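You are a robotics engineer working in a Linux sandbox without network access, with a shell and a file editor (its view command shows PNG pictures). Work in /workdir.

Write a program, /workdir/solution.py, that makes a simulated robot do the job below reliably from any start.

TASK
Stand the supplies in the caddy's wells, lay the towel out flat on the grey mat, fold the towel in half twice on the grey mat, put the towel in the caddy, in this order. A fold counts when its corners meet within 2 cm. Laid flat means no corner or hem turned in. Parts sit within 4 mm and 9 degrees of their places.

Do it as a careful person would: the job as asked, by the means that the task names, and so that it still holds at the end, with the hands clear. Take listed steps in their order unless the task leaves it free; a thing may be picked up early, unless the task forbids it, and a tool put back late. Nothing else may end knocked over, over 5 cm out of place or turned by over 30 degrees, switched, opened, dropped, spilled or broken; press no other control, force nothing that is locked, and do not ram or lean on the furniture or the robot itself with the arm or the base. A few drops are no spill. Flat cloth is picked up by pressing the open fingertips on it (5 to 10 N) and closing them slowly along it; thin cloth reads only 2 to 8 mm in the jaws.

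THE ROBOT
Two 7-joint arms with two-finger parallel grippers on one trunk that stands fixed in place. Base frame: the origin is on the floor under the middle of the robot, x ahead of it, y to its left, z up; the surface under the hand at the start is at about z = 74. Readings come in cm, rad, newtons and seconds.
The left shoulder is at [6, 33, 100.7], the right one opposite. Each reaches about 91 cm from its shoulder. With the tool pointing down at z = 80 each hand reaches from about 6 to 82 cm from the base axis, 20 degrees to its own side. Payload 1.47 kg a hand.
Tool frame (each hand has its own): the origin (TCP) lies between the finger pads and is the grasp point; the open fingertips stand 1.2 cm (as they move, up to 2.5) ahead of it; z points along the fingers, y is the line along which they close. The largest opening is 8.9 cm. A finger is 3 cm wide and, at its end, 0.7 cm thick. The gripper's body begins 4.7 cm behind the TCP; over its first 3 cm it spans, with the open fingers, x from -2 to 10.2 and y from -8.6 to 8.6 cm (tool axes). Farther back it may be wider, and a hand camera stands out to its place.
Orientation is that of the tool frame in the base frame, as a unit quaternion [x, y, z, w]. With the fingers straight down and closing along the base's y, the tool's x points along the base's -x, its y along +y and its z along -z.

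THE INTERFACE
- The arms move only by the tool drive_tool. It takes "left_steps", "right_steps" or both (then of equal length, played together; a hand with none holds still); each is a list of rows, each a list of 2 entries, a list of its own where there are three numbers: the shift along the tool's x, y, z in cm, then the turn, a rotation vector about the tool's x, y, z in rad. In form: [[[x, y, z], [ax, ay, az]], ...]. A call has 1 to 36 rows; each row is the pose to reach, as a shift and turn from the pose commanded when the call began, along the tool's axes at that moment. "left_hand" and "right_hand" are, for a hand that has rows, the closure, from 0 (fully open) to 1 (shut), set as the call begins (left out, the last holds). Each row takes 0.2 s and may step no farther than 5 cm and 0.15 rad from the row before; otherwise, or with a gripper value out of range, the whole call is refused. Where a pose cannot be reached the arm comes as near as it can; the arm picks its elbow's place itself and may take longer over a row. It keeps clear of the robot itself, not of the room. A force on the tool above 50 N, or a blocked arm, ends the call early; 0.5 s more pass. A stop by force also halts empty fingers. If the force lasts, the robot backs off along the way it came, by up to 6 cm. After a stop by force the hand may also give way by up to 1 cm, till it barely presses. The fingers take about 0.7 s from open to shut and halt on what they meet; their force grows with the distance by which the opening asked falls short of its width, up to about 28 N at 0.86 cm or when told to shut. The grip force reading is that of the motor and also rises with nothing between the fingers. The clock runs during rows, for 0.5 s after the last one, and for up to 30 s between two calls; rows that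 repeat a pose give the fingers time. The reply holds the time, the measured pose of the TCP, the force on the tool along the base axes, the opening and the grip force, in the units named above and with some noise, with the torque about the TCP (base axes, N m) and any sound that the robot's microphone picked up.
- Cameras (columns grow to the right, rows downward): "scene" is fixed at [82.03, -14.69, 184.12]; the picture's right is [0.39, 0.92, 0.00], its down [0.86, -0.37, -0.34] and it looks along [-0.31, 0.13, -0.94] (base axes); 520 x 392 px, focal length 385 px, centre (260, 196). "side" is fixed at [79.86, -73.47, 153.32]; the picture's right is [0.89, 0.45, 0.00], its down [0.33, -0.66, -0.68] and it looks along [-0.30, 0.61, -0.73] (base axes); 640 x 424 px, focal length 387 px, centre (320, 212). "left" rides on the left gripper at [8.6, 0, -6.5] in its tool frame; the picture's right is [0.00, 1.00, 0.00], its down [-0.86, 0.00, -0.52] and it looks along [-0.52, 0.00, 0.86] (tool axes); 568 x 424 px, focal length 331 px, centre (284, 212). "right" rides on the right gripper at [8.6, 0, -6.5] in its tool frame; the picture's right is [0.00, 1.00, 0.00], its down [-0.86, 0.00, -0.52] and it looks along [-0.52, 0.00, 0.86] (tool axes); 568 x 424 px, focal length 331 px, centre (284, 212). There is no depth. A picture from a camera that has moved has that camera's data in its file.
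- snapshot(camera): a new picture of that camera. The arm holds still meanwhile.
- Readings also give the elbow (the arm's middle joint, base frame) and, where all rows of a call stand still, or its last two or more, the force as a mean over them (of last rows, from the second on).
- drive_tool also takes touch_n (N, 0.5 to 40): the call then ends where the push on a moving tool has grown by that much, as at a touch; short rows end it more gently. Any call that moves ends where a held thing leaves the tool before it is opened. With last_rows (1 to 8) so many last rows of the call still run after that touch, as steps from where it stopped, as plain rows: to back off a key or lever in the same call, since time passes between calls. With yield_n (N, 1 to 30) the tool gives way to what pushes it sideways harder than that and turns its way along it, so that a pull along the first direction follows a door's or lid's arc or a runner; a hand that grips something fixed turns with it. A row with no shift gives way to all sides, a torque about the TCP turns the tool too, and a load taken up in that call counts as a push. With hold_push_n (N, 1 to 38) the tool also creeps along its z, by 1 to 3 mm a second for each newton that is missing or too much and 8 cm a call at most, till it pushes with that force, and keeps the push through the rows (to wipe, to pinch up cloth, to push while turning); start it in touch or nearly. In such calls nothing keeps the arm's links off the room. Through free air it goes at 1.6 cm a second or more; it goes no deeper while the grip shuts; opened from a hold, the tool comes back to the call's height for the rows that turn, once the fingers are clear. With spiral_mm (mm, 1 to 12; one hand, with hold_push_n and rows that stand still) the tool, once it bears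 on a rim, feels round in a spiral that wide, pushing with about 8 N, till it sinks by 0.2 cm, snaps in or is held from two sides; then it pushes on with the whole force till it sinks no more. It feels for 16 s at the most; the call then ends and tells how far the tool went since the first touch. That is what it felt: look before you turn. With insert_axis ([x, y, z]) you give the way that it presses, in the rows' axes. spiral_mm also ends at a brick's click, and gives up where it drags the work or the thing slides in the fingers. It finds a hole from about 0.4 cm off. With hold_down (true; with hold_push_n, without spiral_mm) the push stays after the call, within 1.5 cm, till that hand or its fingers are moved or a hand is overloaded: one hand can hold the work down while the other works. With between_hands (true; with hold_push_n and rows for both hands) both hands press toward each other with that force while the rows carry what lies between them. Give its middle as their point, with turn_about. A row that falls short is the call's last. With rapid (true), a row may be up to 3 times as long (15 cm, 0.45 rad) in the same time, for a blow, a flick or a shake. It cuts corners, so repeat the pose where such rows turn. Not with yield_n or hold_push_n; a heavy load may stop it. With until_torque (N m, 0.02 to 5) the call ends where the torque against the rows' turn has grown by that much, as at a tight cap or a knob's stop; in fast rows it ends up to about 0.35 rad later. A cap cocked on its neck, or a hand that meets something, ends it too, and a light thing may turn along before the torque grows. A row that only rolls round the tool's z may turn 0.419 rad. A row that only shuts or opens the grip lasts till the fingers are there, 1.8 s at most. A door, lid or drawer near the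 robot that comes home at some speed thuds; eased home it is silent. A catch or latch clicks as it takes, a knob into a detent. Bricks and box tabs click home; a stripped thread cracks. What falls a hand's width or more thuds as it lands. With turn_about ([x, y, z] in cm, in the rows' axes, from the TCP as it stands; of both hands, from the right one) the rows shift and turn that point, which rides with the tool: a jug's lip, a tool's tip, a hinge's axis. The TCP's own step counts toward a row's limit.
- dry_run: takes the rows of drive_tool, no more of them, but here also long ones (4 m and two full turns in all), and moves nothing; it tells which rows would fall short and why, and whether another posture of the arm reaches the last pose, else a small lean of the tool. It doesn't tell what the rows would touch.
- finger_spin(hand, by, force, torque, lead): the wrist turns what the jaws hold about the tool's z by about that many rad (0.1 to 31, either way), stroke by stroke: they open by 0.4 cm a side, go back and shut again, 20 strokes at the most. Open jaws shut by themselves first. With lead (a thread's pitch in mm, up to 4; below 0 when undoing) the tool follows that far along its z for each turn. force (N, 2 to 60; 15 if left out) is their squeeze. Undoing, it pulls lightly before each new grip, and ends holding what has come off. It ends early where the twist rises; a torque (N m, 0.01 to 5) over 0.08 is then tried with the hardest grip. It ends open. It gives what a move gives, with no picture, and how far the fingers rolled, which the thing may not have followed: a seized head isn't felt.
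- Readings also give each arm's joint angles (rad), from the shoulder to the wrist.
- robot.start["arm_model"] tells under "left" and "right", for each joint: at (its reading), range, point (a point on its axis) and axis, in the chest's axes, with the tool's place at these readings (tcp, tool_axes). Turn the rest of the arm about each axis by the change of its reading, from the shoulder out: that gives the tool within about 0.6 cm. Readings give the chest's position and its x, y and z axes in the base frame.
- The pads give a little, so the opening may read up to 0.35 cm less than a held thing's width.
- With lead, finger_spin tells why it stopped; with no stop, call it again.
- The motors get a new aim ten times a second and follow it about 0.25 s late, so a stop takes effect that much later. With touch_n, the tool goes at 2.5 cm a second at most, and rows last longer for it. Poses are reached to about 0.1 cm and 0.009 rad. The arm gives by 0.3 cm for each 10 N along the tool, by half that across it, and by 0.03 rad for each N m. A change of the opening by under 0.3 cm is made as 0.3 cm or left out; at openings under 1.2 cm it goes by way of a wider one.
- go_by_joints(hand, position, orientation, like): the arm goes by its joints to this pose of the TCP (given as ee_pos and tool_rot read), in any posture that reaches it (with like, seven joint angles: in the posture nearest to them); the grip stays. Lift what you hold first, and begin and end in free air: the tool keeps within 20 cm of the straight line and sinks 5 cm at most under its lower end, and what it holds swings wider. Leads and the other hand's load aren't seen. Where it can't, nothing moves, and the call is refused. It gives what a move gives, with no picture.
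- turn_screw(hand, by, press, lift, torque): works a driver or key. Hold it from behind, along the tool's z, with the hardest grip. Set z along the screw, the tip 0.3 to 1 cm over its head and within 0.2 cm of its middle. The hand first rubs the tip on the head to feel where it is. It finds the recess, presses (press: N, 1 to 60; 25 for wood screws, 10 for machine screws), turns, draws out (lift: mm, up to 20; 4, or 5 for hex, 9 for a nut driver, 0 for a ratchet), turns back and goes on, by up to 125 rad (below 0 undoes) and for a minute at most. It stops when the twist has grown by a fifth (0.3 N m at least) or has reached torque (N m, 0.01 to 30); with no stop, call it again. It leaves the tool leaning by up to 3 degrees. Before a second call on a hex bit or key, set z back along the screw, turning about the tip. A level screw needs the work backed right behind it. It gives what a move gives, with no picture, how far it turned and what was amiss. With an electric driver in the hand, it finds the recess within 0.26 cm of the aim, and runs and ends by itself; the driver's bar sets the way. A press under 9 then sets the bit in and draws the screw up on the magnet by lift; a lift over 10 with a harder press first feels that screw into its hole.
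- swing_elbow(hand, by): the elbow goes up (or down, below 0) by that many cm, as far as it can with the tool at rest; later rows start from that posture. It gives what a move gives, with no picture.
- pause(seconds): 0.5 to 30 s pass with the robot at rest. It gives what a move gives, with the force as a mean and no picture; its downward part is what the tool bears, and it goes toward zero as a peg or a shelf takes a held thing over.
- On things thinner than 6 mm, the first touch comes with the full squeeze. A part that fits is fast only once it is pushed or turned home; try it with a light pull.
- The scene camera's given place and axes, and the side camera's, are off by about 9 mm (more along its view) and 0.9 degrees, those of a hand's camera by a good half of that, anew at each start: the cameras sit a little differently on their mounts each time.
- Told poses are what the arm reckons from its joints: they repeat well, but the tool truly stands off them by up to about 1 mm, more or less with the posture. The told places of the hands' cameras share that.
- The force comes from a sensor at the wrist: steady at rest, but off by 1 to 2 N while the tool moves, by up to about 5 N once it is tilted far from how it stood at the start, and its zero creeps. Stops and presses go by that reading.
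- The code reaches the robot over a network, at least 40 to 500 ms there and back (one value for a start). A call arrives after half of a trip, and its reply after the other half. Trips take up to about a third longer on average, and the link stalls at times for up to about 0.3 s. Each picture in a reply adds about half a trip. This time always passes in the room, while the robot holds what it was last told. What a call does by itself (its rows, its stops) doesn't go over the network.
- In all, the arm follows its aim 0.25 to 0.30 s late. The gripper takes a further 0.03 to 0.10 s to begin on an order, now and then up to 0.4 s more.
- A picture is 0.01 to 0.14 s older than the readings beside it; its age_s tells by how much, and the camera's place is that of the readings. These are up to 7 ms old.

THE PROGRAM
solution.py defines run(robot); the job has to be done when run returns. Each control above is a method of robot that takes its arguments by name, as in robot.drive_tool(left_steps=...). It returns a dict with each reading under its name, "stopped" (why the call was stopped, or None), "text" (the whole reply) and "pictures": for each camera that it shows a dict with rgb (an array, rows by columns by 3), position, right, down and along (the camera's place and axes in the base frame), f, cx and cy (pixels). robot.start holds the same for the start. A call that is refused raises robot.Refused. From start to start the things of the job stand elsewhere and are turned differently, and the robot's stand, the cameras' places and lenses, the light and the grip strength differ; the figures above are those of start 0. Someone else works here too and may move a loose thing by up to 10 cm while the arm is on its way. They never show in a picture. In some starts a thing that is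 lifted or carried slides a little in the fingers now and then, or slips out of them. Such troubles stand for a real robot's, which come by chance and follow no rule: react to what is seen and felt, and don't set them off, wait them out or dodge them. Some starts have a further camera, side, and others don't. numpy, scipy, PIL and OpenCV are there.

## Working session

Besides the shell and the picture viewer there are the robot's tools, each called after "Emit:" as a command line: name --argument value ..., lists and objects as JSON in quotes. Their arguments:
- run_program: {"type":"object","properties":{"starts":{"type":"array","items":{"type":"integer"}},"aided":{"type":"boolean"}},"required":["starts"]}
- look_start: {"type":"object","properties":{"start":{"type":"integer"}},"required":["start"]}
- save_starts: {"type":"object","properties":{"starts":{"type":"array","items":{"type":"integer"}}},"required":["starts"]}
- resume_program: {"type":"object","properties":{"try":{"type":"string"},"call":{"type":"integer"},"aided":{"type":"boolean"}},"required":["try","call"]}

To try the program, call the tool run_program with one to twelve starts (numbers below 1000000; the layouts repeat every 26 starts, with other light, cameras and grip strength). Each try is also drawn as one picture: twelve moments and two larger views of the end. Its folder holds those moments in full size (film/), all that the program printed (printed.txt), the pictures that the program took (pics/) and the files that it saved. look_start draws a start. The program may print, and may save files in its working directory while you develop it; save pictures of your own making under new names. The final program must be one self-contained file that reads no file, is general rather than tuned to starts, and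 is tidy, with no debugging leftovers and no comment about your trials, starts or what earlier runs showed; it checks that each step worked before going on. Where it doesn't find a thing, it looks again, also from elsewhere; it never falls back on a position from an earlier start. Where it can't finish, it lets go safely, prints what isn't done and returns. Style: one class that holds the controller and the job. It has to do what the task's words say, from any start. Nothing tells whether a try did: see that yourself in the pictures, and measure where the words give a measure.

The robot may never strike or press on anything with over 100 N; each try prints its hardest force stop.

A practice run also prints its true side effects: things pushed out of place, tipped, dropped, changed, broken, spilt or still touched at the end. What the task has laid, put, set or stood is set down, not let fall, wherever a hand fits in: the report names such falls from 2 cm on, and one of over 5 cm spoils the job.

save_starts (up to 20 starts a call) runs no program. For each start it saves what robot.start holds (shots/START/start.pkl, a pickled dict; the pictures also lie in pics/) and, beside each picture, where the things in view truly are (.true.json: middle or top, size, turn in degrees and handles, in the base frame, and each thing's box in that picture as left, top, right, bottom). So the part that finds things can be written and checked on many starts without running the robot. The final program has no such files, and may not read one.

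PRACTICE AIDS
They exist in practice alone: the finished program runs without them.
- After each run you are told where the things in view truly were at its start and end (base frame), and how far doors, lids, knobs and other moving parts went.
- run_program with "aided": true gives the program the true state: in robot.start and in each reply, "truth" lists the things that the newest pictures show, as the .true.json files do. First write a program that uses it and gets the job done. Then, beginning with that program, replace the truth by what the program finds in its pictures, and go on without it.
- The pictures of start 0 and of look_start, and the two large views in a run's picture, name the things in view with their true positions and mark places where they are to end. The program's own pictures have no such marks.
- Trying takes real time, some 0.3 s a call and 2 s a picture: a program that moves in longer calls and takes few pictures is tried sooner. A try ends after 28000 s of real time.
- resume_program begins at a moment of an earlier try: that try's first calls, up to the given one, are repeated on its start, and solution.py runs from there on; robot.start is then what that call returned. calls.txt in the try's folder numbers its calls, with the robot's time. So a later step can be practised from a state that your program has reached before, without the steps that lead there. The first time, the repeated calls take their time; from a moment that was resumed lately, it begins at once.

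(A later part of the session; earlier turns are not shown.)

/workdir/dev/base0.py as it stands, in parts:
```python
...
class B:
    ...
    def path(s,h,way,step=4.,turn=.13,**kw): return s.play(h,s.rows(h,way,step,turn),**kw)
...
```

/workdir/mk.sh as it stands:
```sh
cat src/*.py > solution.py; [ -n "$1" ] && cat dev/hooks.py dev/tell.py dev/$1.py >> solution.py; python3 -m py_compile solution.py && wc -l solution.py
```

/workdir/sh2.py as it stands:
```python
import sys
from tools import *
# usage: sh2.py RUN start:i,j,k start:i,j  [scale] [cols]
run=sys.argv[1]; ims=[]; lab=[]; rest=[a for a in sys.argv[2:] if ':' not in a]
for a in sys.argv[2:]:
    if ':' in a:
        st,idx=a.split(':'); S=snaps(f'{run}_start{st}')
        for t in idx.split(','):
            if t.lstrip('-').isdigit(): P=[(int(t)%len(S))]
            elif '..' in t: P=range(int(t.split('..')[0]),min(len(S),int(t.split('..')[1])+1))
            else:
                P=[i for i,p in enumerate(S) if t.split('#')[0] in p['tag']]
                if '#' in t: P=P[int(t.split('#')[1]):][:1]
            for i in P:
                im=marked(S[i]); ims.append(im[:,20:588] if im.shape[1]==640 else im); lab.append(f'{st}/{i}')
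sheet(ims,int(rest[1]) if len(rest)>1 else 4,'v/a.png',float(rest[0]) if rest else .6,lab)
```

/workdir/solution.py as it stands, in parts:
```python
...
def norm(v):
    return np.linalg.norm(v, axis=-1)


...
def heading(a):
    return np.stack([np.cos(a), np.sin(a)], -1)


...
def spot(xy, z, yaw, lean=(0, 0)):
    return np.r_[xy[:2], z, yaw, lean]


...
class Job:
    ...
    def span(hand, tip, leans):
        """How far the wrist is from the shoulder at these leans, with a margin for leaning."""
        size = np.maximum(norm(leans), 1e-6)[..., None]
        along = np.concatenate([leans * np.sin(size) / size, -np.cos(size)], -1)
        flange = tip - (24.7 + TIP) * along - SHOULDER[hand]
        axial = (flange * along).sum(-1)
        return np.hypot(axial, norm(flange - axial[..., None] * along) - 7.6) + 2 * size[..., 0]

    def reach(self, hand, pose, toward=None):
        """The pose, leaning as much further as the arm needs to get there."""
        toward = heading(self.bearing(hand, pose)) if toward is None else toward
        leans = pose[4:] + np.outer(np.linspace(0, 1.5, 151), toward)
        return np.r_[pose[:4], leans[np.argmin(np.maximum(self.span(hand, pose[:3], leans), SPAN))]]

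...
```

```bash
cd /workdir && python3 sh2.py 030 155:47,49,55,57,60,66,68,72,78,80,84,87 0.6 4 && sed -n '380,480p' runs/030_start155/log.txt | cut -c1-230
```

```text
  <lay_long True
   drive r n=17 t=297 o=8.90>8.84 [ 51.45 -51.72  45.26   3.15   0.33  -0.21] F [ 0.2 -0.6 -0.4] q [-0.9 -0.3  0.4  1.7  0.1  1.3 -0.4] 
   SNAP 43 right find_diagonal/survey wall=576 [  7.7 -17.3   0.8   4.7  -0.3   1.9 -20.1  17.    0.7  -2.8  13.9   0.4] 0.41
   drive r n=7 t=299 o=8.90>8.84 [ 49.48 -46.56  52.44   3.14   0.36  -0.19] F [ 0.4 -0.7 -0.3] q [-0.9 -0.3  0.5  1.5  0.1  1.5 -0.4] 
   SNAP 44 right find_diagonal/survey wall=581 [  7.7 -17.3   0.8   4.7  -0.3   1.9 -20.1  17.    0.7  -2.8  13.9   0.4] 0.41
  >take_corner right [ 62.35 -75.44] [-0.39  0.92]
   >hover right [ 61.64 -75.42   7.79   3.54   0.1    0.15] 4.00
     drive r n=15 t=304 o=4.00>4.0 [ 61.66 -75.35   7.79   3.54   0.12   0.13] F [ 0.1 -0.1 -0.7] q [-0.9  1.   0.3  0.9 -0.1  1.2 -1.1] 
   <hover True
   >spot_corner right [ 62.35 -75.44] [ 0.39 -0.92] 7 1
     SNAP 45 right take_corner/spot_corner wall=589 [  7.7 -17.3   0.8   4.7  -0.3   1.9 -20.1  17.    0.7  -2.8  13.9   0.4] 0.41
   <spot_corner [ 61.98 -76.13]
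   >pinch right [ 62.01 -75.03   0.81   3.54   0.11   0.15] 4.00 None
     drive r n=3 t=308 o=4.00>4.0 [ 61.92 -75.16   1.3    3.55   0.12   0.15] F [ 0.  -0.4 -0.7] q [-0.9  1.1  0.3  1.  -0.1  1.1 -1.1] touch_n 
     drive r n=5 t=310 o=None>4.03 [ 62.16 -75.12   0.4    3.54   0.12   0.14] F [-1.3 -0.1  5.1] q [-0.9  1.1  0.3  0.9 -0.1  1.1 -1.1] hold_push_n 
     drive r n=2 t=311 o=0>0.23 [ 62.29 -74.93   0.52   3.54   0.12   0.14] F [-1.6  2.1  7.9] q [-0.8  1.1  0.3  0.9 -0.1  1.1 -1.1] hold_push_n 
     drive r n=2 t=313 o=None>0.23 [ 61.59 -75.31   2.07   3.54   0.11   0.15] F [-0.1 -0.3 -0.9] q [-0.9  1.1  0.3  1.  -0.1  1.1 -1.1] 
   <pinch True
  <take_corner True
  >take_corner left [ 36.4  -36.23] [-0.55 -0.84] [ 0.84 -0.55]
   >hover left [ 36.33 -38.18   8.16   2.56   0.29  -0.31] 4.00
    >go_by_joints left [ 36.33 -38.18  24.16   2.56   0.3   -0.35]
    <go_by_joints True
     drive l n=7 t=320 o=4.00>4.03 [ 36.12 -38.24   8.05   2.56   0.29  -0.31] F [-0.2 -0.2  0.4] q [ 1.2  0.9  0.   1.2 -0.3  0.7  0.8] 
   <hover True
   >spot_corner left [ 36.4  -36.23] [-0.2   0.98] 7 1
     SNAP 46 left take_corner/spot_corner wall=652 [  6.9 -16.6   2.7   4.9  -0.5   2.1 -20.1  16.5   0.6  -2.8  13.9   0.4] 0.41
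   <spot_corner [ 36.38 -37.17]
   >pinch left [ 38.25 -40.44   1.15   2.56   0.28  -0.3 ] 4.00 None
     drive l n=4 t=324 o=4.00>4.03 [ 38.18 -40.27   1.66   2.55   0.29  -0.34] F [ 0.1 -0.2 -0.1] q [ 1.2  1.1  0.   1.  -0.3  0.6  0.8] touch_n 
     drive l n=5 t=326 o=None>4.03 [ 38.51 -40.79   0.83   2.56   0.3   -0.34] F [-1.8  1.8  4.4] q [ 1.2  1.2  0.   0.9 -0.3  0.6  0.8] hold_push_n 
     drive l n=2 t=328 o=0>1.48 [ 38.61 -41.04   0.83   2.56   0.29  -0.34] F [-1.2  2.3  8.1] q [ 1.2  1.2  0.   0.9 -0.3  0.6  0.8] hold_push_n 
     drive l n=2 t=330 o=None>1.36 [ 37.68 -39.59   2.43   2.56   0.28  -0.3 ] F [ 0.2 -0.2 -0.8] q [ 1.2  1.1  0.   1.  -0.3  0.7  0.8] 
   <pinch True
  <take_corner True
 <find_diagonal True
 >find_long_hem
   drive l n=12 t=334 o=None>1.36 [ 53.96 -29.34  30.03   2.56   0.35  -0.45] F [-0.2  0.  -0.4] q [ 0.8  0.7  0.2  1.  -0.1  0.9  0.4] 
   drive r n=12 t=334 o=None>0.23 [ 78.43 -62.37  30.1    3.54   0.51  -0.2 ] F [ 0.  -0.5 -1. ] q [-0.5  0.7  0.3  1.  -0.2  0.9 -0.7] 
  >stretch <function Job.find_long_hem.<locals>.pai 55
    drive l n=2 t=336 o=None>1.36 [ 53.96 -29.33  30.03   2.56   0.35  -0.45] F [-0.3 -0.3 -0.2] q [ 0.8  0.7  0.2  1.  -0.1  0.9  0.4] 
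    drive r n=2 t=336 o=None>0.23 [ 78.56 -62.2   29.94   3.54   0.5   -0.21] F [ 0.1 -0.4 -0.6] q [-0.5  0.7  0.2  1.  -0.2  0.9 -0.7] 
    drive l n=2 t=337 o=None>1.36 [ 53.99 -29.21  29.99   2.56   0.35  -0.45] F [ 0.3 -0.2 -0.3] q [ 0.8  0.7  0.2  1.  -0.1  0.9  0.4] 
    drive r n=2 t=337 o=None>0.23 [ 79.1  -63.19  29.97   3.55   0.55  -0.23] F [ 0.  -0.3 -1. ] q [-0.5  0.7  0.2  1.  -0.2  0.8 -0.7] 
    drive l n=2 t=338 o=None>1.36 [ 53.97 -29.31  30.01   2.57   0.35  -0.45] F [ 0.6 -0.7 -0.5] q [ 0.8  0.7  0.2  1.1 -0.1  0.8  0.4] 
    drive r n=2 t=338 o=None>0.23 [ 79.98 -64.22  30.01   3.54   0.58  -0.24] F [-0.2 -0.1 -1. ] q [-0.5  0.7  0.2  1.  -0.2  0.8 -0.7] 
    drive l n=2 t=340 o=None>1.36 [ 54.01 -29.25  29.88   2.56   0.35  -0.45] F [ 0.8 -1.2 -0.1] q [ 0.8  0.7  0.2  1.  -0.1  0.9  0.4] 
    drive r n=2 t=340 o=None>0.23 [ 80.6  -65.12  29.98   3.54   0.62  -0.27] F [-0.3  0.  -0.9] q [-0.5  0.7  0.2  1.  -0.2  0.7 -0.7] 
    drive l n=2 t=341 o=None>1.36 [ 53.95 -29.22  30.03   2.56   0.35  -0.45] F [ 1.3 -2.1 -0.7] q [ 0.8  0.7  0.2  1.  -0.1  0.9  0.4] 
    drive r n=2 t=341 o=None>0.23 [ 81.39 -66.07  30.03   3.54   0.67  -0.29] F [-0.9  0.8 -0.9] q [-0.6  0.7  0.2  1.1 -0.2  0.6 -0.7] 
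  <stretch 45.90
   drive l n=15 t=345 o=None>1.33 [ 34.69 -43.62   1.52   2.56   0.19  -0.48] F [ 0.6 -0.5  0. ] q [ 1.2  1.2  0.1  1.  -0.2  0.5  0.7] 
   drive r n=15 t=345 o=None>0.23 [ 61.52 -79.75   1.52   3.54   0.06  -0.06] F [ 0.   0.5 -0.4] q [-0.8  1.1  0.2  0.9 -0.2  1.1 -1. ] 
   drive r n=2 t=346 o=3.00>2.96 [ 61.55 -79.73   1.55   3.54   0.06  -0.06] F [ 0.3 -0.3  0.1] q [-0.8  1.1  0.2  0.9 -0.2  1.1 -1. ] 
   drive r n=5 t=348 o=None>2.96 [ 61.56 -79.74  11.58   3.54   0.09  -0.09] F [ 0.3 -0.2  0.4] q [-0.8  0.9  0.2  0.9 -0.2  1.2 -1. ] 
   drive r n=15 t=352 o=8.90>8.87 [ 58.44 -53.52  32.28   2.77   0.37  -0.14] F [ 0.3 -0.5 -0.5] q [-0.7 -0.1  0.3  1.9  0.   0.9 -0. ] 
   SNAP 47 right spread/find_long_hem wall=827 [  5.1 -21.7   1.6  13.2   7.3   2.2 -22.9  14.1   0.3   0.9  15.    0.4] 0.53
  >hem_line pic [ 34.73 -43.59] [ 68.29 -51.31]
  <hem_line 4.220358
  >hem_line pic [ 59.67 -80.74] [ 54.88 -43.35]
  <hem_line 1.4702615
  >take_corner right [ 68.29 -51.31] [-0.91 -0.42]
   >hover right [ 68.02 -51.44   7.57   2.01  -0.09  -0.04] 4.00
     drive r n=11 t=356 o=4.00>4.03 [ 68.04 -51.42   7.6    2.01  -0.09  -0.05] F [ 0.2 -0.3  0.3] q [-0.4  0.8  0.2  1.2 -0.2  1.2  1. ] 
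   <hover True
   >spot_corner right [ 68.29 -51.31] [0.91 0.42] 7 1
     SNAP 48 right take_corner/spot_corner wall=847 [  5.1 -21.7   1.6  13.2   7.3   2.2 -22.9  14.2   0.3   0.9  15.    0.4] 0.53
   <spot_corner [ 67.52 -50.54]
   >pinch right [ 66.62 -50.96   0.57   2.01  -0.09  -0.04] 4.00 None
     drive r n=4 t=360 o=4.00>4.03 [ 66.62 -50.91   1.03   2.    -0.09  -0.04] F [ 0.2 -0.3  0.2] q [-0.4  0.8  0.2  1.4 -0.2  1.   1. ] touch_n 
     drive r n=5 t=361 o=None>4.09 [ 66.65 -50.95   0.19   2.    -0.08  -0.04] F [-0.7  1.1  6.5] q [-0.4  0.9  0.2  1.4 -0.2  1.   1. ] hold_push_n 
     drive r n=2 t=363 o=0>0.35 [ 66.51 -51.21   0.28   2.    -0.09  -0.04] F [-2.6 -1.4  7.8] q [-0.4  0.9  0.2  1.3 -0.2  1.   1. ] hold_push_n 
     drive r n=2 t=364 o=None>0.35 [ 66.71 -50.6    2.11   2.01  -0.09  -0.04] F [-0.4 -0.4 -0.1] q [-0.4  0.8  0.2  1.3 -0.2  1.1  1. ] 
   <pinch True
  <take_corner True
  >lay False True
    drive l n=22 t=370 o=None>1.25 [ 42.68 -42.51  35.99   2.56   0.4   -0.83] F [0.3 0.1 0. ] q [ 1.   0.7  0.1  1.1 -0.2  0.4  0.6] 
    drive r n=22 t=370 o=None>0.32 [ 42.66 -72.33  36.03   2.01  -0.    -0.  ] F [ 0.2  0.2 -0.2] q [-0.8  0.2  0.   1.3 -0.   1.6  0.3] 
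   >stretch <function Job.lay.<locals>.pair at 0x7f3 42
     drive l n=2 t=371 o=None>1.25 [ 42.59 -42.6   36.04   2.57   0.4   -0.83] F [ 0.1  0.2 -0.3] q [ 1.   0.7  0.1  1.1 -0.2  0.4  0.6] 
     drive r n=2 t=371 o=None>0.32 [ 42.59 -72.36  36.02   2.01  -0.    -0.  ] F [ 0.2  0.  -0.3] q [-0.8  0.2  0.   1.3 -0.   1.6  0.3] 
     drive l n=2 t=372 o=None>1.25 [ 42.63 -41.94  35.98   2.56   0.39  -0.81] F [ 0.2 -0.1 -0.5] q [ 1.   0.7  0.1  1.1 -0.2  0.5  0.6] 
     drive r n=2 t=372 o=None>0.32 [ 42.56 -73.04  36.06   2.01   0.     0.  ] F [ 0.2  0.2 -0.4] q [-0.9  0.3  0.   1.2 -0.   1.6  0.3] 
     drive l n=2 t=374 o=None>1.25 [ 42.65 -41.47  35.92   2.57   0.38  -0.77] F [-0.2 -1.2 -0.5] q [ 1.   0.7  0.1  1.1 -0.2  0.5  0.6] 
     drive r n=2 t=374 o=None>0.32 [ 42.65 -73.66  35.95   2.02   0.     0.  ] F [ 0.3  1.2 -0.4] q [-0.9  0.3  0.1  1.2 -0.   1.6  0.3] 
   <stretch 32.23
    drive l n=9 t=376 o=None>1.25 [ 29.13 -41.69  33.09   2.57   0.18  -0.58] F [ 0.2 -0.1 -0.5] q [ 1.2  0.6  0.2  1.  -0.1  0.9  0.8] 
    drive r n=9 t=376 o=None>0.32 [ 29.04 -73.23  33.06   2.02  -0.    -0.  ] F [ 0.3  0.  -0.3] q [-1.  -0.  -0.   1.7 -0.   1.5  0.1] 
    drive l n=14 t=380 o=None>0.93 [ 52.19 -41.6    3.91   2.57   0.52  -0.84] F [ 0.3 -0.7 -0.1] q [ 1.   1.3 -0.   0.9 -0.2 -0.1  0.6] 
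    drive r n=14 t=380 o=None>0.32 [ 52.25 -73.31   3.98   2.01   0.     0.  ] F [ 0.2  0.6 -0.2] q [-0.8  0.7  0.1  1.6 -0.1  0.9  0.5] 
    drive l n=2 t=382 o=3.00>2.99 [ 52.22 -41.61   3.95   2.57   0.53  -0.84] F [-0.2  0.4  0.1] q [ 1.   1.3 -0.   0.9 -0.2 -0.1  0.6] 
    drive r n=2 t=382 o=3.00>3.04 [ 52.24 -73.31   3.99   2.01   0.     0.  ] F [ 0.2  0.  -0.3] q [-0.8  0.7  0.1  1.6 -0.1  0.9  0.5] 
    drive l n=5 t=384 o=None>2.99 [ 52.22 -41.64  13.97   2.57   0.53  -0.86] F [-0.1  0.3 -0.3] q [ 1.   1.1  0.   1.1 -0.2 -0.1  0.6] 
    drive r n=5 t=384 o=None>3.04 [ 52.29 -73.29  14.06   2.01   0.     0.  ] F [ 0.  -0.1  0. ] q [-0.8  0.5  0.1  1.5 -0.1  1.1  0.4] 
  <lay True
 <find_long_hem True
  drive l n=4 t=386 o=None>2.99 [ 52.24 -41.59  30.06   2.57   0.59  -0.94] F [0.2 0.5 0.6] q [ 1.   0.9  0.   1.1 -0.2  0.1  0.6] 
 >go_by_joints left [25.   57.   36.    4.04  0.    0.  ]
 <go_by_joints True
  drive r n=19 t=394 o=8.90>8.87 [ 45.25 -49.42  37.59   3.14   0.34  -0.2 ] F [ 0.1 -0.4 -0.2] q [-0.6 -0.5  0.2  2.2  0.1  1.1 -0.5] 
  SNAP 49 right spread/survey wall=1025 [-17.2 -13.5   0.6  -2.1 -16.1   3.5  -3.7  17.8   0.9 -11.4  17.4   1.3] 0.47
```

View /workdir/v/a.png

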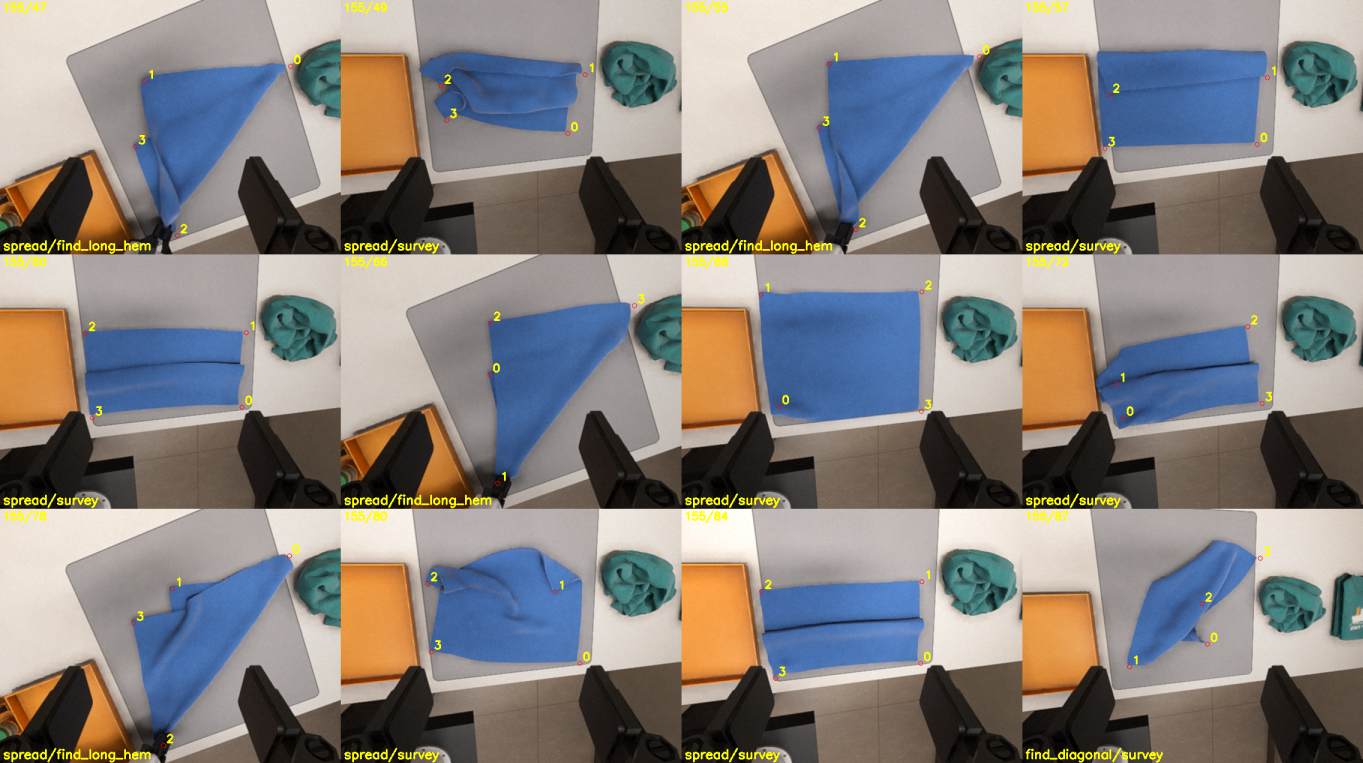

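```bash
cd /workdir && sed -n '765,876p' runs/030_start155/log.txt | grep -vE "n=2 t" | cut -c1-200; grep -l . runs/*_start{25,51,77,103,129}/printed.txt 2>/dev/null | while read f; do echo $f; cat $f | cut -c1-400; done
```

```text
   SNAP 66 right spread/find_long_hem wall=2205 [  5.1   9.8   0.5 -19.4  17.5   1.   15.2   5.6   0.6   7.7 -24.    0.3] 0.56
  >hem_line pic [ 34.78 -43.59] [ 69.84 -52.99]
  <hem_line 3.2160017
  >hem_line pic [ 62.15 -82.28] [ 69.77 -52.82]
  <hem_line 6.518921
  >take_corner right [ 69.84 -52.99] [-0.86 -0.5 ]
   >hover right [ 69.59 -53.14   7.57   2.1   -0.09  -0.05] 4.00
     drive r n=10 t=686 o=4.00>3.97 [ 69.79 -53.18   7.67   2.1   -0.09  -0.05] F [ 0.1 -0.3  0. ] q [-0.3  0.9  0.1  1.  -0.2  1.3  0.8] 
   <hover True
   >spot_corner right [ 69.84 -52.99] [0.86 0.5 ] 7 1
     SNAP 67 right take_corner/spot_corner wall=2220 [  5.1   9.8   0.5 -19.4  17.5   1.   15.2   5.6   0.6   7.7 -24.    0.3] 0.56
   <spot_corner [ 69.7  -52.98]
   >pinch right [ 68.84 -53.48   0.57   2.1   -0.09  -0.05] 4.00 None
     drive r n=4 t=690 o=4.00>3.97 [ 68.92 -53.47   1.05   2.1   -0.09  -0.05] F [ 0.2 -0.3  0.4] q [-0.3  1.   0.1  1.1 -0.2  1.1  0.8] touch_n 
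     drive r n=5 t=692 o=None>4.0 [ 68.96 -53.47   0.21   2.09  -0.08  -0.05] F [-0.8  0.6  6.5] q [-0.3  1.   0.1  1.2 -0.2  1.1  0.8] hold_push_n 
   <pinch True
  <take_corner True
  >lay False True
    drive l n=23 t=701 o=None>0.41 [ 42.66 -41.41  35.97   1.35   0.38  -0.77] F [ 0.  -0.8 -1.1] q [ 1.2  0.7 -0.1  1.1  0.1  0.5 -0.8] 
    drive r n=23 t=701 o=None>0.29 [ 42.62 -73.96  35.82   2.1    0.    -0.  ] F [ 0.2  0.3 -0.4] q [-0.8  0.3 -0.1  1.2  0.   1.6  0.2] 
   >stretch <function Job.lay.<locals>.pair at 0x7f3 42
   <stretch 33.75
    drive l n=9 t=707 o=None>0.41 [ 29.13 -40.89  33.07   1.34   0.18  -0.55] F [-0.7 -1.2 -0.5] q [ 1.4  0.6 -0.2  1.   0.1  0.9 -0.6] 
    drive r n=9 t=707 o=None>0.29 [ 29.09 -74.05  33.02   2.09  -0.     0.  ] F [ 0.2  0.9 -0.3] q [-0.9 -0.  -0.2  1.7 -0.   1.5 -0. ] 
    drive l n=14 t=710 o=None>0.41 [ 52.08 -40.92   4.01   1.35   0.52  -0.84] F [-0.3 -1.   0.1] q [ 1.   1.3  0.   1.   0.2 -0.1 -0.9] 
    drive r n=14 t=710 o=None>0.29 [ 52.2  -74.24   4.06   2.09  -0.    -0.01] F [0.  1.3 0.5] q [-0.7  0.7  0.   1.6 -0.   0.9  0.3] 
    drive l n=5 t=714 o=None>2.99 [ 52.06 -40.88  13.82   1.34   0.52  -0.84] F [ 0.2  0.4 -0.2] q [ 1.1  1.1 -0.   1.1  0.3 -0.  -1. ] 
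    drive r n=5 t=714 o=None>2.96 [ 52.07 -74.21  13.96   2.09  -0.    -0.01] F [-0.1 -0.3  0. ] q [-0.7  0.6  0.   1.5 -0.   1.1  0.3] 
  <lay True
 <find_long_hem True
  drive l n=4 t=716 o=None>2.99 [ 52.07 -40.82  30.03   1.35   0.54  -0.87] F [-0.5  0.5  0.1] q [ 1.1  0.8 -0.1  1.1  0.2  0.2 -0.9] 
 >go_by_joints left [25.   57.   36.    4.04  0.    0.  ]
 <go_by_joints True
  drive r n=18 t=724 o=8.90>8.87 [ 45.2  -49.44  37.67   3.15   0.34  -0.2 ] F [ 0.2 -0.5 -0.4] q [-0.6 -0.5  0.2  2.2  0.   1.1 -0.4] 
  SNAP 68 right spread/survey wall=2348 [-19.2  20.2   0.3   6.2  21.3   0.3   7.2 -16.4   0.3 -24.4 -17.6   0.3] 0.97
  drive r n=6 t=726 o=8.90>8.87 [ 45.19 -47.28  44.47   3.14   0.35  -0.2 ] F [ 0.3 -0.5 -0.1] q [-0.6 -0.5  0.2  1.9  0.   1.3 -0.4] 
  SNAP 69 right spread/survey wall=2351 [-19.2  20.2   0.3   6.2  21.3   0.3   7.2 -16.4   0.3 -24.4 -17.6   0.3] 0.97
 >measure array(788, 2)
 <measure {corners=[[ 33.01 -36.88]
 [ 30.63 -75.83]
 [ 61.46 -74.71]
 [ 60.81 -37.06]] sides=[39.02 30.85 37.66 27.8 ] bows=[2.41 0.65 0.25 0.69] angles=[108.91 104.19 102.19  96.65] area=1206.29 local=[[-21.64  21.9 ]
 [-23.96 -17.05]
 [  6.86 -15.89]
 [  6.16  21.76]]}
 >take_corner left [ 33.01 -36.88] [ 1.   -0.06] [-0.06 -1.  ]
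  >hover left [ 33.16 -37.44   7.89   1.51   0.09  -0.25] 3.40
   >go_by_joints left [ 33.16 -37.44  23.89   1.51   0.12  -0.34]
   <go_by_joints True
    drive l n=7 t=732 o=3.40>3.39 [ 33.32 -37.58   8.04   1.51   0.09  -0.25] F [-0.3 -0.2 -0.2] q [ 1.2  0.9  0.1  1.1 -0.   0.9 -0.4] 
  <hover True
  >spot_corner left [ 33.01 -36.88] [-0.66  0.75] 4.00 1
    SNAP 70 left take_corner/spot_corner wall=2359 [-19.2  20.2   0.3   6.2  21.3   0.3   7.2 -16.4   0.3 -24.4 -17.6   0.3] 0.97
  <spot_corner [ 33.23 -36.94]
  >pinch left [ 33.99 -39.28   0.91   1.51   0.08  -0.26] 3.40 None
    drive l n=4 t=736 o=3.40>3.39 [ 33.87 -39.16   1.39   1.52   0.09  -0.27] F [-0.4 -0.5  0. ] q [ 1.2  1.1  0.1  1.  -0.   0.8 -0.4] touch_n 
    drive l n=5 t=738 o=None>3.39 [ 34.1  -39.55   0.57   1.52   0.09  -0.27] F [-1.5  3.3  6.9] q [ 1.2  1.2  0.1  0.9 -0.   0.8 -0.4] hold_push_n 
  <pinch True
 <take_corner True
 >take_corner right [ 30.63 -75.83] [ 1.   -0.06] [0.06 1.  ]
  >hover right [ 30.93 -74.25   7.54   1.51   0.1   -0.01] 3.40
    drive r n=17 t=750 o=3.40>3.36 [ 30.97 -74.34   7.63   1.51   0.1   -0.01] F [ 0.1 -0.2  0. ] q [-1.   0.2 -0.1  2.2  0.2  0.7  0.5] 
  <hover True
  >spot_corner right [ 30.63 -75.83] [-0.75 -0.66] 4.00 1
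    SNAP 71 right take_corner/spot_corner wall=2416 [-21.2  20.1   1.7   4.4  22.8   0.3   6.6 -16.3   0.3 -24.9 -16.1   0.3] 0.95
  <spot_corner [ 29.74 -74.87]
  >pinch right [ 30.73 -73.32   0.54   1.51   0.1   -0.01] 3.40 None
    drive r n=4 t=754 o=3.40>3.36 [ 30.64 -73.36   1.     1.51   0.1   -0.01] F [0.1 0.1 0.1] q [-1.   0.3 -0.1  2.3  0.2  0.5  0.4] touch_n 
    drive r n=5 t=756 o=None>3.39 [ 30.79 -73.39   0.23   1.51   0.1   -0.01] F [-1.8  3.8 10.7] q [-1.   0.3 -0.1  2.3  0.2  0.5  0.4] hold_push_n 
    drive r n=1 t=758 o=None>0.32 [ 30.57 -72.85   1.88   1.51   0.09   0.  ] F [ 0.1 -0.2 -0.2] q [-0.9  0.3 -0.1  2.3  0.2  0.5  0.4] 
  <pinch True
 <take_corner True
 >lay True
   drive l n=13 t=763 o=None>0.67 [ 50.12 -42.01  35.98   1.56   0.58  -0.98] F [ 0.   0.  -0.6] q [ 1.   0.8  0.   1.1 -0.1  0.1 -0.5] 
   drive r n=13 t=763 o=None>0.32 [ 50.24 -73.3   36.06   1.57   0.03  -0.02] F [-0.2  0.  -0.3] q [-0.7  0.5 -0.1  0.9  0.   1.7  0.8] 
  >stretch <function Job.lay.<locals>.pair at 0x7f3 42
  <stretch 36.09
   drive l n=5 t=772 o=None>0.67 [ 52.25 -39.75  33.95   1.57   0.55  -0.87] F [-0.2 -0.7 -0.5] q [ 1.   0.8  0.1  1.1 -0.1  0.2 -0.5] 
   drive r n=5 t=772 o=None>0.32 [ 52.18 -75.18  34.     1.57   0.06  -0.05] F [ 0.1  0.5 -0.3] q [-0.7  0.5 -0.1  0.9  0.   1.6  0.8] 
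   drive l n=17 t=776 o=None>0.64 [ 33.42 -39.86   1.17   1.56   0.11  -0.29] F [-0.5 -0.2  0.5] q [ 1.2  1.1  0.   1.  -0.1  0.7 -0.3] 
   drive r n=17 t=776 o=None>0.32 [ 33.44 -75.2    1.33   1.56   0.01  -0.01] F [1.2 0.  2.8] q [-0.9  0.4 -0.1  2.1  0.1  0.6  0.5] 
   drive l n=10 t=781 o=None>3.51 [ 28.43 -39.8   11.23   1.56   0.11  -0.29] F [ 0.  -0.8 -0.6] q [ 1.2  0.9  0.2  1.1 -0.2  0.9 -0.2] 
   drive r n=10 t=781 o=None>3.51 [ 28.4  -75.14  10.84   1.56   0.     0.  ] F [ 0.   0.1 -0.4] q [-0.9  0.1 -0.2  2.2  0.   0.8  0.5] 
 <lay True
  drive l n=5 t=783 o=None>3.51 [ 28.46 -39.77  29.86   1.57   0.16  -0.44] F [-0.9 -0.7 -1.1] q [ 1.2  0.7  0.2  1.  -0.2  1.  -0.2] 
 >go_by_joints left [25.   57.   36.    4.04  0.    0.  ]
 <go_by_joints True
  drive r n=23 t=792 o=8.90>8.87 [ 45.22 -49.34  37.58   3.14   0.35  -0.21] F [ 0.1 -0.2 -0.1] q [-0.5 -0.5  0.1  2.2  0.   1.1 -0.4] 
  SNAP 72 right spread/survey wall=2549 [-22.   19.5   0.3 -13.6  20.2   0.3  -1.2 -12.9   0.3 -22.2 -17.7   0.3] 0.61
runs/011_start25/printed.txt
flat 0.29 [ -3. -27.   4. -25. -12.   3. -14. -17.   0.  -2. -16.   1.]
runs/012_start25/printed.txt
['D0.26', 'D0.19', 'D0.37', 'D0.18', 'D0.25']
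runs/013_start25/printed.txt
spares l 2.19 0.0 1.78 0.0 [-0.1  0.3  0.4] -90.0 0
cell t l 1.32 0.0 1.8 0.02 [0.2 0.5 0.4] 90.0 0
receiv l 3.0 0.0 1.81 1.79 [0.  1.6 0.6] 90.0 55
grease r 3.84 0.32 1.82 0.02 [0.   0.5  0.35] -94.0 0
shaft  l 2.55 0.0 1.83 0.02 [0.  0.5 0.4] 41.0 0
runs/014_start25/printed.txt
[] 0.62 [-0.37  0.26] 0.29 [('spar', 0.2, 0.82), ('cell', 0.3, 0.31), ('rece', 0.2, 0.63), ('grea', 0.3, 0.27), ('shaf', 0.1, 0.48)]
runs/015_start25/printed.txt
['hunt rece', 'hunt rece', 'hunt rece', 'hunt rece', 'hunt rece', 'hunt rece', 'hunt rece', 'hunt rece', 'hunt shaf'] [(0.11, 0), (0.16, 0), (0.16, 0), (0.28, 0), (0.05, 0)]
runs/016_start25/printed.txt
[] (0.14, 0)
runs/017_start25/printed.txt
['short'] 0.23/23 w38 drop 0.73/76 w40 T 0.8/82 w40 T 0.82/84 w40 T 0.95/98
runs/020_start25/printed.txt
sup t=419 L c!l DROP522 L h0 h10 DROP619 c!r DROP632 L DROP716 L L h0 h9 DROP862 L h1 h8 S 42n DROP995 TIME {}
runs/028_start129/printed.txt
sup t=695 23n L c!l DROP781 48n L h5 h5 S 58n L L TIME {'short': 2}
```

```bash
cd /workdir && python3 sh2.py 030 181:78,82,85,91,96,97,100,101,104,107,108,124 0.6 4 && sed -n '742,764p;820,862p;966,994p' runs/030_start181/log.txt | cut -c1-200
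```

```text
 >find_diagonal array(504, 2)
  >take_heap array(504, 2)
   >take_corner right [ 66.62 -38.45] [0.89 0.46]
    >hover right [ 66.88 -38.32   7.57   2.05   0.09   0.05] 4.00
      drive r n=13 t=525 o=4.00>3.96 [ 66.94 -38.21   7.54   2.05   0.09   0.05] F [-0.1 -0.3  0.5] q [-0.1  0.5 -0.1  1.7  0.1  0.8  0.9] 
    <hover True
    >spot_corner right [ 66.62 -38.45] [-0.89 -0.46] 7 1
      SNAP 76 right take_corner/spot_corner wall=996 [20.6 41.6  0.3 12.3 34.3  0.4 13.  21.8  0.5 25.3 42.7  2.7] 0.23
    <spot_corner [ 66.31 -37.33]
    >pinch right [ 67.2  -36.87   0.57   2.05   0.09   0.05] 4.00 None
      drive r n=4 t=529 o=4.00>3.96 [ 67.12 -36.89   1.07   2.05   0.08   0.05] F [0.3 0.  0.2] q [-0.   0.7 -0.   1.7  0.1  0.7  0.9] touch_n 
      drive r n=5 t=530 o=None>4.0 [ 67.31 -36.84   0.21   2.05   0.09   0.04] F [-0.7 -0.6  5.5] q [-0.   0.7 -0.   1.7  0.1  0.7  0.9] hold_push_n 
      drive r n=2 t=532 o=0>0.28 [ 67.53 -36.75   0.35   2.05   0.1    0.04] F [1.1 0.4 7.4] q [-0.   0.7 -0.   1.7  0.1  0.7  0.9] hold_push_n 
      drive r n=2 t=533 o=None>0.28 [ 66.67 -37.05   2.08   2.04   0.08   0.04] F [ 0.2 -0.4  0.3] q [-0.   0.6 -0.1  1.7  0.1  0.7  0.9] 
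    <pinch True
   <take_corner True
  <take_heap True
  >lay_long
    drive r n=36 t=541 o=None>0.2 [ 67.56 -87.03  53.81   3.78   0.95  -0.84] F [-0.5 -1.1  0.5] q [-0.7  0.5 -0.   1.1 -0.   0.2 -1.4] 
    drive r n=3 t=543 o=None>0.2 [ 67.36 -87.02  53.99   3.79   0.96  -0.83] F [-0.5 -1.   0.5] q [-0.7  0.5  0.   1.1  0.   0.2 -1.4] 
    drive r n=25 t=544 o=None>0.0 [ 62.76 -80.63  44.47   3.78   0.53  -0.45] F [-0.6 -0.9  1.1] q [-0.7  0.4 -0.   1.1 -0.   0.9 -1.3] stopped in row 6 (right hand): the held thing left the tool; the
  <lay_long False
 <find_diagonal False
   SNAP 82 right find_diagonal/survey wall=1465 [  3.1 -20.6   0.3  -5.    2.3   0.3 -16.7  23.4   0.3 -10.6  -3.7   0.2] 0.45
  >take_corner right [ 56.35 -81.09] [-0.52  0.85]
   >hover right [ 54.62 -78.28   7.57   3.69  -0.05   0.09] 4.00
     drive r n=15 t=606 o=4.00>4.0 [ 54.45 -78.35   7.5    3.69  -0.05   0.08] F [-0.1 -0.3 -0.2] q [-0.9  0.9  0.2  1.  -0.1  1.3 -1.2] 
   <hover True
   >spot_corner right [ 56.35 -81.09] [ 0.52 -0.85] 7 1
     SNAP 83 right take_corner/spot_corner wall=1472 [  3.1 -20.6   0.3  -5.    2.3   0.3 -16.7  23.4   0.3 -10.6  -3.7   0.2] 0.45
   <spot_corner [ 56.74 -80.57]
   >pinch right [ 54.12 -76.31   0.57   3.69  -0.05   0.09] 4.00 None
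     drive r n=4 t=609 o=4.00>4.0 [ 54.15 -76.3    1.15   3.69  -0.05   0.08] F [-0.2 -0.3  0. ] q [-0.9  0.9  0.2  1.2 -0.2  1.1 -1.2] touch_n 
     drive r n=5 t=611 o=None>4.04 [ 54.26 -76.45   0.44   3.69  -0.05   0.07] F [-0.7 -1.4  5.5] q [-0.9  0.9  0.2  1.2 -0.2  1.1 -1.2] hold_push_n 
     drive r n=2 t=617 o=0>0.12 [ 54.28 -76.41   0.39   3.69  -0.05   0.08] F [ 0.5 -1.5  6.9] q [-0.9  0.9  0.2  1.2 -0.2  1.1 -1.2] hold_push_n 
     drive r n=2 t=618 o=None>0.08 [ 54.02 -76.23   1.94   3.7   -0.05   0.09] F [-0.1 -0.1 -0.3] q [-0.9  0.9  0.2  1.2 -0.1  1.1 -1.2] 
   <pinch False
    drive r n=2 t=620 o=4.00>3.96 [ 54.04 -76.23   1.96   3.7   -0.05   0.09] F [-0.1 -0.3 -0.1] q [-0.9  0.9  0.2  1.2 -0.1  1.1 -1.2] 
   >hover right [ 54.43 -76.83   7.6    3.69  -0.05   0.09] 4.60
     drive r n=6 t=621 o=4.60>4.56 [ 54.48 -76.85   7.6    3.69  -0.06   0.09] F [-0.1 -0.1  0. ] q [-0.9  0.9  0.2  1.1 -0.1  1.3 -1.2] 
   <hover True
   >spot_corner right [ 56.74 -80.57] [ 0.52 -0.85] 7 1
     SNAP 84 right take_corner/spot_corner wall=1526 [  2.6 -20.    0.4  -5.    2.3   0.3 -16.7  23.4   0.3 -10.6  -3.7   0.2] 0.45
   <spot_corner [ 56.15 -80.  ]
   >pinch right [ 53.74 -76.08   0.6    3.69  -0.05   0.09] 4.60 None
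     drive r n=4 t=625 o=4.60>4.56 [ 53.78 -76.15   1.08   3.7   -0.05   0.08] F [-0.1  0.   0.2] q [-0.9  0.9  0.2  1.2 -0.1  1.1 -1.2] touch_n 
     drive r n=5 t=627 o=None>4.6 [ 53.86 -76.25   0.42   3.7   -0.04   0.07] F [ 0.  -0.7  5.3] q [-0.9  0.9  0.2  1.3 -0.1  1.1 -1.2] hold_push_n 
     drive r n=2 t=629 o=0>0.0 [ 53.9  -76.24   0.39   3.69  -0.04   0.08] F [-0.7 -0.5  7.2] q [-0.9  0.9  0.2  1.2 -0.1  1.1 -1.2] hold_push_n 
     drive r n=2 t=630 o=None>0.0 [ 53.69 -76.12   2.05   3.7   -0.06   0.09] F [ 0.  -0.4  0.1] q [-0.9  0.9  0.2  1.2 -0.1  1.2 -1.2] 
   <pinch False
    drive r n=2 t=632 o=4.00>4.0 [ 53.69 -76.12   2.06   3.7   -0.06   0.09] F [-0.1 -0.4 -0.1] q [-0.9  0.9  0.2  1.2 -0.1  1.2 -1.2] 
   >hover right [ 54.06 -76.59   7.63   3.69  -0.05   0.09] 5.20
     drive r n=6 t=634 o=5.20>5.2 [ 54.04 -76.57   7.63   3.69  -0.05   0.08] F [ 0.  -0.2  0.1] q [-0.9  0.9  0.2  1.1 -0.1  1.3 -1.2] 
   <hover True
   >spot_corner right [ 56.15 -80.  ] [ 0.52 -0.85] 7 1
     SNAP 85 right take_corner/spot_corner wall=1562 [  2.5 -20.    0.4  -5.    2.3   0.3 -16.7  23.4   0.3 -10.6  -3.7   0.2] 0.45
   <spot_corner [ 56.08 -80.01]
   >pinch right [ 53.36 -75.58   0.63   3.69  -0.05   0.09] 5.20 None
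     drive r n=4 t=638 o=5.20>5.2 [ 53.4  -75.55   1.12   3.69  -0.05   0.09] F [ 0.1 -0.2  0.2] q [-0.9  0.9  0.2  1.3 -0.1  1.1 -1.2] touch_n 
     drive r n=5 t=639 o=None>5.24 [ 53.52 -75.68   0.37   3.69  -0.04   0.08] F [-0.4 -0.7  5. ] q [-0.9  0.9  0.2  1.3 -0.1  1.1 -1.2] hold_push_n 
     drive r n=2 t=642 o=0>0.0 [ 53.58 -75.71   0.41   3.68  -0.04   0.08] F [ 0.5 -1.2  6.4] q [-0.9  0.9  0.2  1.3 -0.1  1.1 -1.2] hold_push_n 
     drive r n=2 t=643 o=None>0.0 [ 53.26 -75.5    1.94   3.69  -0.06   0.1 ] F [-0.1 -0.3 -0.1] q [-0.9  0.9  0.2  1.3 -0.1  1.1 -1.2] 
   <pinch False
    drive r n=2 t=644 o=4.00>4.0 [ 53.27 -75.48   1.96   3.69  -0.06   0.1 ] F [-0.1 -0.3  0.2] q [-0.9  0.9  0.2  1.3 -0.1  1.1 -1.2] 
  <take_corner False
 <find_diagonal False
    >spot_corner right [ 52.96 -63.86] [-0.43  0.9 ] 7 1
      SNAP 95 right take_corner/spot_corner wall=2022 [ -0.   -3.5   1.5  12.8 -28.6   0.3  16.8 -33.8   0.3  13.9 -11.1   0.3] 0.31
    <spot_corner [ 53.07 -63.81]
    >pinch right [ 53.5  -64.71   0.57   3.59   0.04  -0.09] 4.00 None
      drive r n=4 t=753 o=4.00>4.0 [ 53.53 -64.64   1.12   3.58   0.04  -0.09] F [ 0.  -0.9  0.1] q [-0.8  0.6  0.3  1.9 -0.3  0.6 -0.8] touch_n 
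      drive r n=5 t=754 o=None>4.04 [ 53.61 -64.83   0.29   3.58   0.05  -0.09] F [-0.9 -0.6  4.4] q [-0.8  0.6  0.2  1.9 -0.3  0.6 -0.8] hold_push_n 
      drive r n=2 t=756 o=0>0.64 [ 53.71 -64.92   0.59   3.59   0.05  -0.09] F [-1.2 -1.2  8.4] q [-0.8  0.6  0.3  1.9 -0.3  0.6 -0.8] hold_push_n 
      drive r n=2 t=757 o=None>0.28 [ 53.16 -64.4    2.01   3.58   0.03  -0.09] F [-0.2 -1.1 -0.1] q [-0.8  0.5  0.3  1.9 -0.3  0.7 -0.8] 
    <pinch True
   <take_corner True
  <take_heap True
  >lay_long
    drive r n=30 t=764 o=None>0.28 [ 67.44 -87.1   53.91   3.78   0.96  -0.83] F [-0.5 -1.5  0.4] q [-0.9  0.5  0.3  1.1 -0.3  0.2 -1.2] 
    drive r n=25 t=769 o=None>0.28 [ 34.39 -42.95   1.99   3.78  -0.    -0.01] F [ 0.  -1.  -0.1] q [-0.8 -0.2  0.5  2.8  0.2  0.5 -1.1] 
    drive r n=2 t=771 o=3.00>2.96 [ 34.39 -42.9    1.98   3.78  -0.    -0.  ] F [-0.2 -0.8  0.1] q [-0.8 -0.2  0.5  2.8  0.2  0.5 -1.1] 
    drive r n=5 t=773 o=None>2.96 [ 34.42 -42.89  12.09   3.78   0.    -0.01] F [-0.2 -0.9  0. ] q [-0.8 -0.5  0.4  2.7  0.3  0.9 -1.2] 
  <lay_long True
   drive r n=17 t=777 o=8.90>8.88 [ 49.19 -52.04  45.06   3.14   0.33  -0.22] F [-0.4 -1.   0.3] q [-1.  -0.3  0.5  1.8  0.1  1.3 -0.5] 
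   SNAP 96 right find_diagonal/survey wall=2202 [-19.5  17.9   1.5  -2.4   2.1   0.3   9.6 -23.7   0.3  -2.6 -10.7   0.3] 0.54
  >take_corner right [ 63.23 -83.7 ] [0.13 0.99] [-0.99  0.13]
   >hover right [ 60.35 -83.06   8.01   3.01   0.31   0.06] 4.00
     drive r n=14 t=781 o=4.00>3.96 [ 60.4  -83.06   8.02   3.02   0.31   0.06] F [ 0.1 -0.7  0.3] q [-1.   1.   0.3  1.  -0.   1.  -0.7] 
   <hover True
   >spot_corner right [ 63.23 -83.7 ] [ 0.61 -0.79] 7 1
     SNAP 97 right take_corner/spot_corner wall=2206 [-19.5  17.9   1.5  -2.4   2.1   0.3   9.6 -23.7   0.3  -2.6 -10.7   0.3] 0.54
   <spot_corner [ 63.15 -83.55]
  <take_corner False
 <find_diagonal False
 >drop_towel
```

View /workdir/v/a.png

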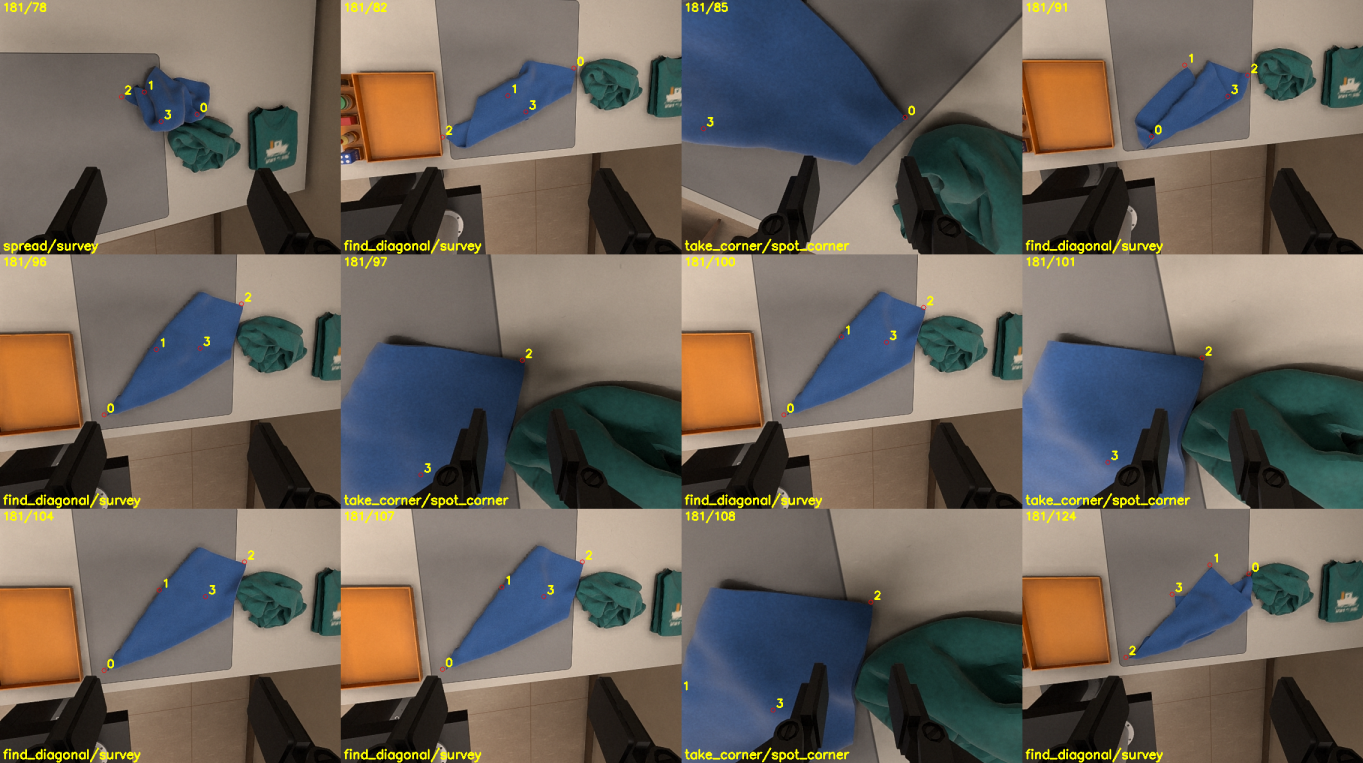

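```bash
cd /workdir && cat dev/run_reach.py | head -30; sh mk.sh; python3 - <<'E'
import sys; sys.path.insert(0,'/workdir')
from solution import *
J=Job.__new__(Job)
for z in (2,4,6,8,12,18,24,31,36):
    out=[]
    for r in (82,84,86,87,88,89,90,91,92,93):
        p=J.reach('left',spot(np.array([6,33])+r*heading(-0.9),z,0)); out.append('%.2f/%.1f'%(norm(p[4:]),J.span('left',p[:3],p[4:])))
    print(z,*out)
E
```

```text
import re
def dry(j,hand,poses):
    tcp,back=j.tcp(hand),j.axes(hand).T; rows=[]
    for p in poses:
        p=j.reach(hand,p); ax=attitude(p[3],p[4:])
        rows.append([(back@(p[:3]-TIP*ax[:,2]-tcp)).tolist(),Rotation.from_matrix(back@ax).as_rotvec().tolist()])
    r=j.robot.dry_run(**{hand+'_steps':rows}); log(r['text']); return r['text']
def table(j):
    for y in (-15,-25,-35,-40):
        o=[]
        for z in (1,15,36):
            xs=np.arange(36,15,-1.5)
            t=dry(j,'left',[spot(np.array([40,y]),z,1.57)]+[spot(np.array([x,y]),z,1.57) for x in xs])
            m=re.search(r'row (\d+): ([^;]*);',t)
            o.append('all' if not m else f'{([40]+list(xs))[int(m.group(1))-1]} {m.group(2)[-22:]}')
        print(y,o)
def run(robot):
    j=Dev(robot); j.park('right'); j.park('left')
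    p=j.reach('left',spot(np.array([40,-25]),25,1.57))
    j.go('left',p); print(np.round(j.now['left_joint angles'],1)); table(j)
    j.parked.discard('left'); j.park('left')
    print(j.go_by_joints('left',p),np.round(j.now['left_joint angles'],1)); table(j)
    for y,z in ((-25,12),(-35,12),(-35,30)):
        j.go('left',spot(np.array([40,y]),z,1.57)); ok=j.go('left',spot(np.array([20,y]),z,1.57),step=2.5); print(ok,j.pose('left'),np.round(j.now['left_joint angles'],1),j.now['left_elbow'],re.findall(r'\(row[^)]*\)',j.now['text']))
    print(j.now['t'])
1371 solution.py
2 0.53/63.0 0.68/62.9 0.97/63.3 0.97/64.2 0.98/65.2 0.98/66.2 0.98/67.1 0.98/68.1 0.99/69.1 0.99/70.1
4 0.53/62.9 0.66/63.0 0.89/63.0 0.99/63.8 1.00/64.7 1.00/65.7 1.00/66.7 1.00/67.7 1.01/68.6 1.01/69.6
6 0.52/63.0 0.65/62.9 0.84/62.9 1.02/63.3 1.02/64.3 1.02/65.3 1.02/66.3 1.02/67.2 1.03/68.2 1.03/69.2
8 0.52/63.0 0.64/63.0 0.81/63.0 0.98/63.0 1.04/63.9 1.04/64.9 1.04/65.9 1.05/66.8 1.05/67.8 1.05/68.8
12 0.53/63.0 0.65/62.9 0.79/63.0 0.90/62.9 1.08/63.2 1.09/64.2 1.09/65.2 1.09/66.2 1.09/67.2 1.09/68.2
18 0.57/62.9 0.68/62.9 0.81/62.9 0.89/62.9 1.01/63.0 1.15/63.6 1.15/64.6 1.15/65.6 1.15/66.6 1.15/67.6
24 0.63/62.9 0.73/63.0 0.86/62.9 0.94/62.9 1.04/63.0 1.22/63.3 1.22/64.3 1.22/65.3 1.22/66.3 1.22/67.3
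31 0.73/62.9 0.83/62.9 0.95/63.0 1.04/62.9 1.16/62.9 1.30/63.6 1.30/64.6 1.30/65.5 1.30/66.5 1.29/67.5
36 0.81/63.0 0.92/62.9 1.05/63.0 1.15/62.9 1.35/63.1 1.35/64.0 1.35/65.0 1.35/66.0 1.35/67.0 1.35/68.0
```

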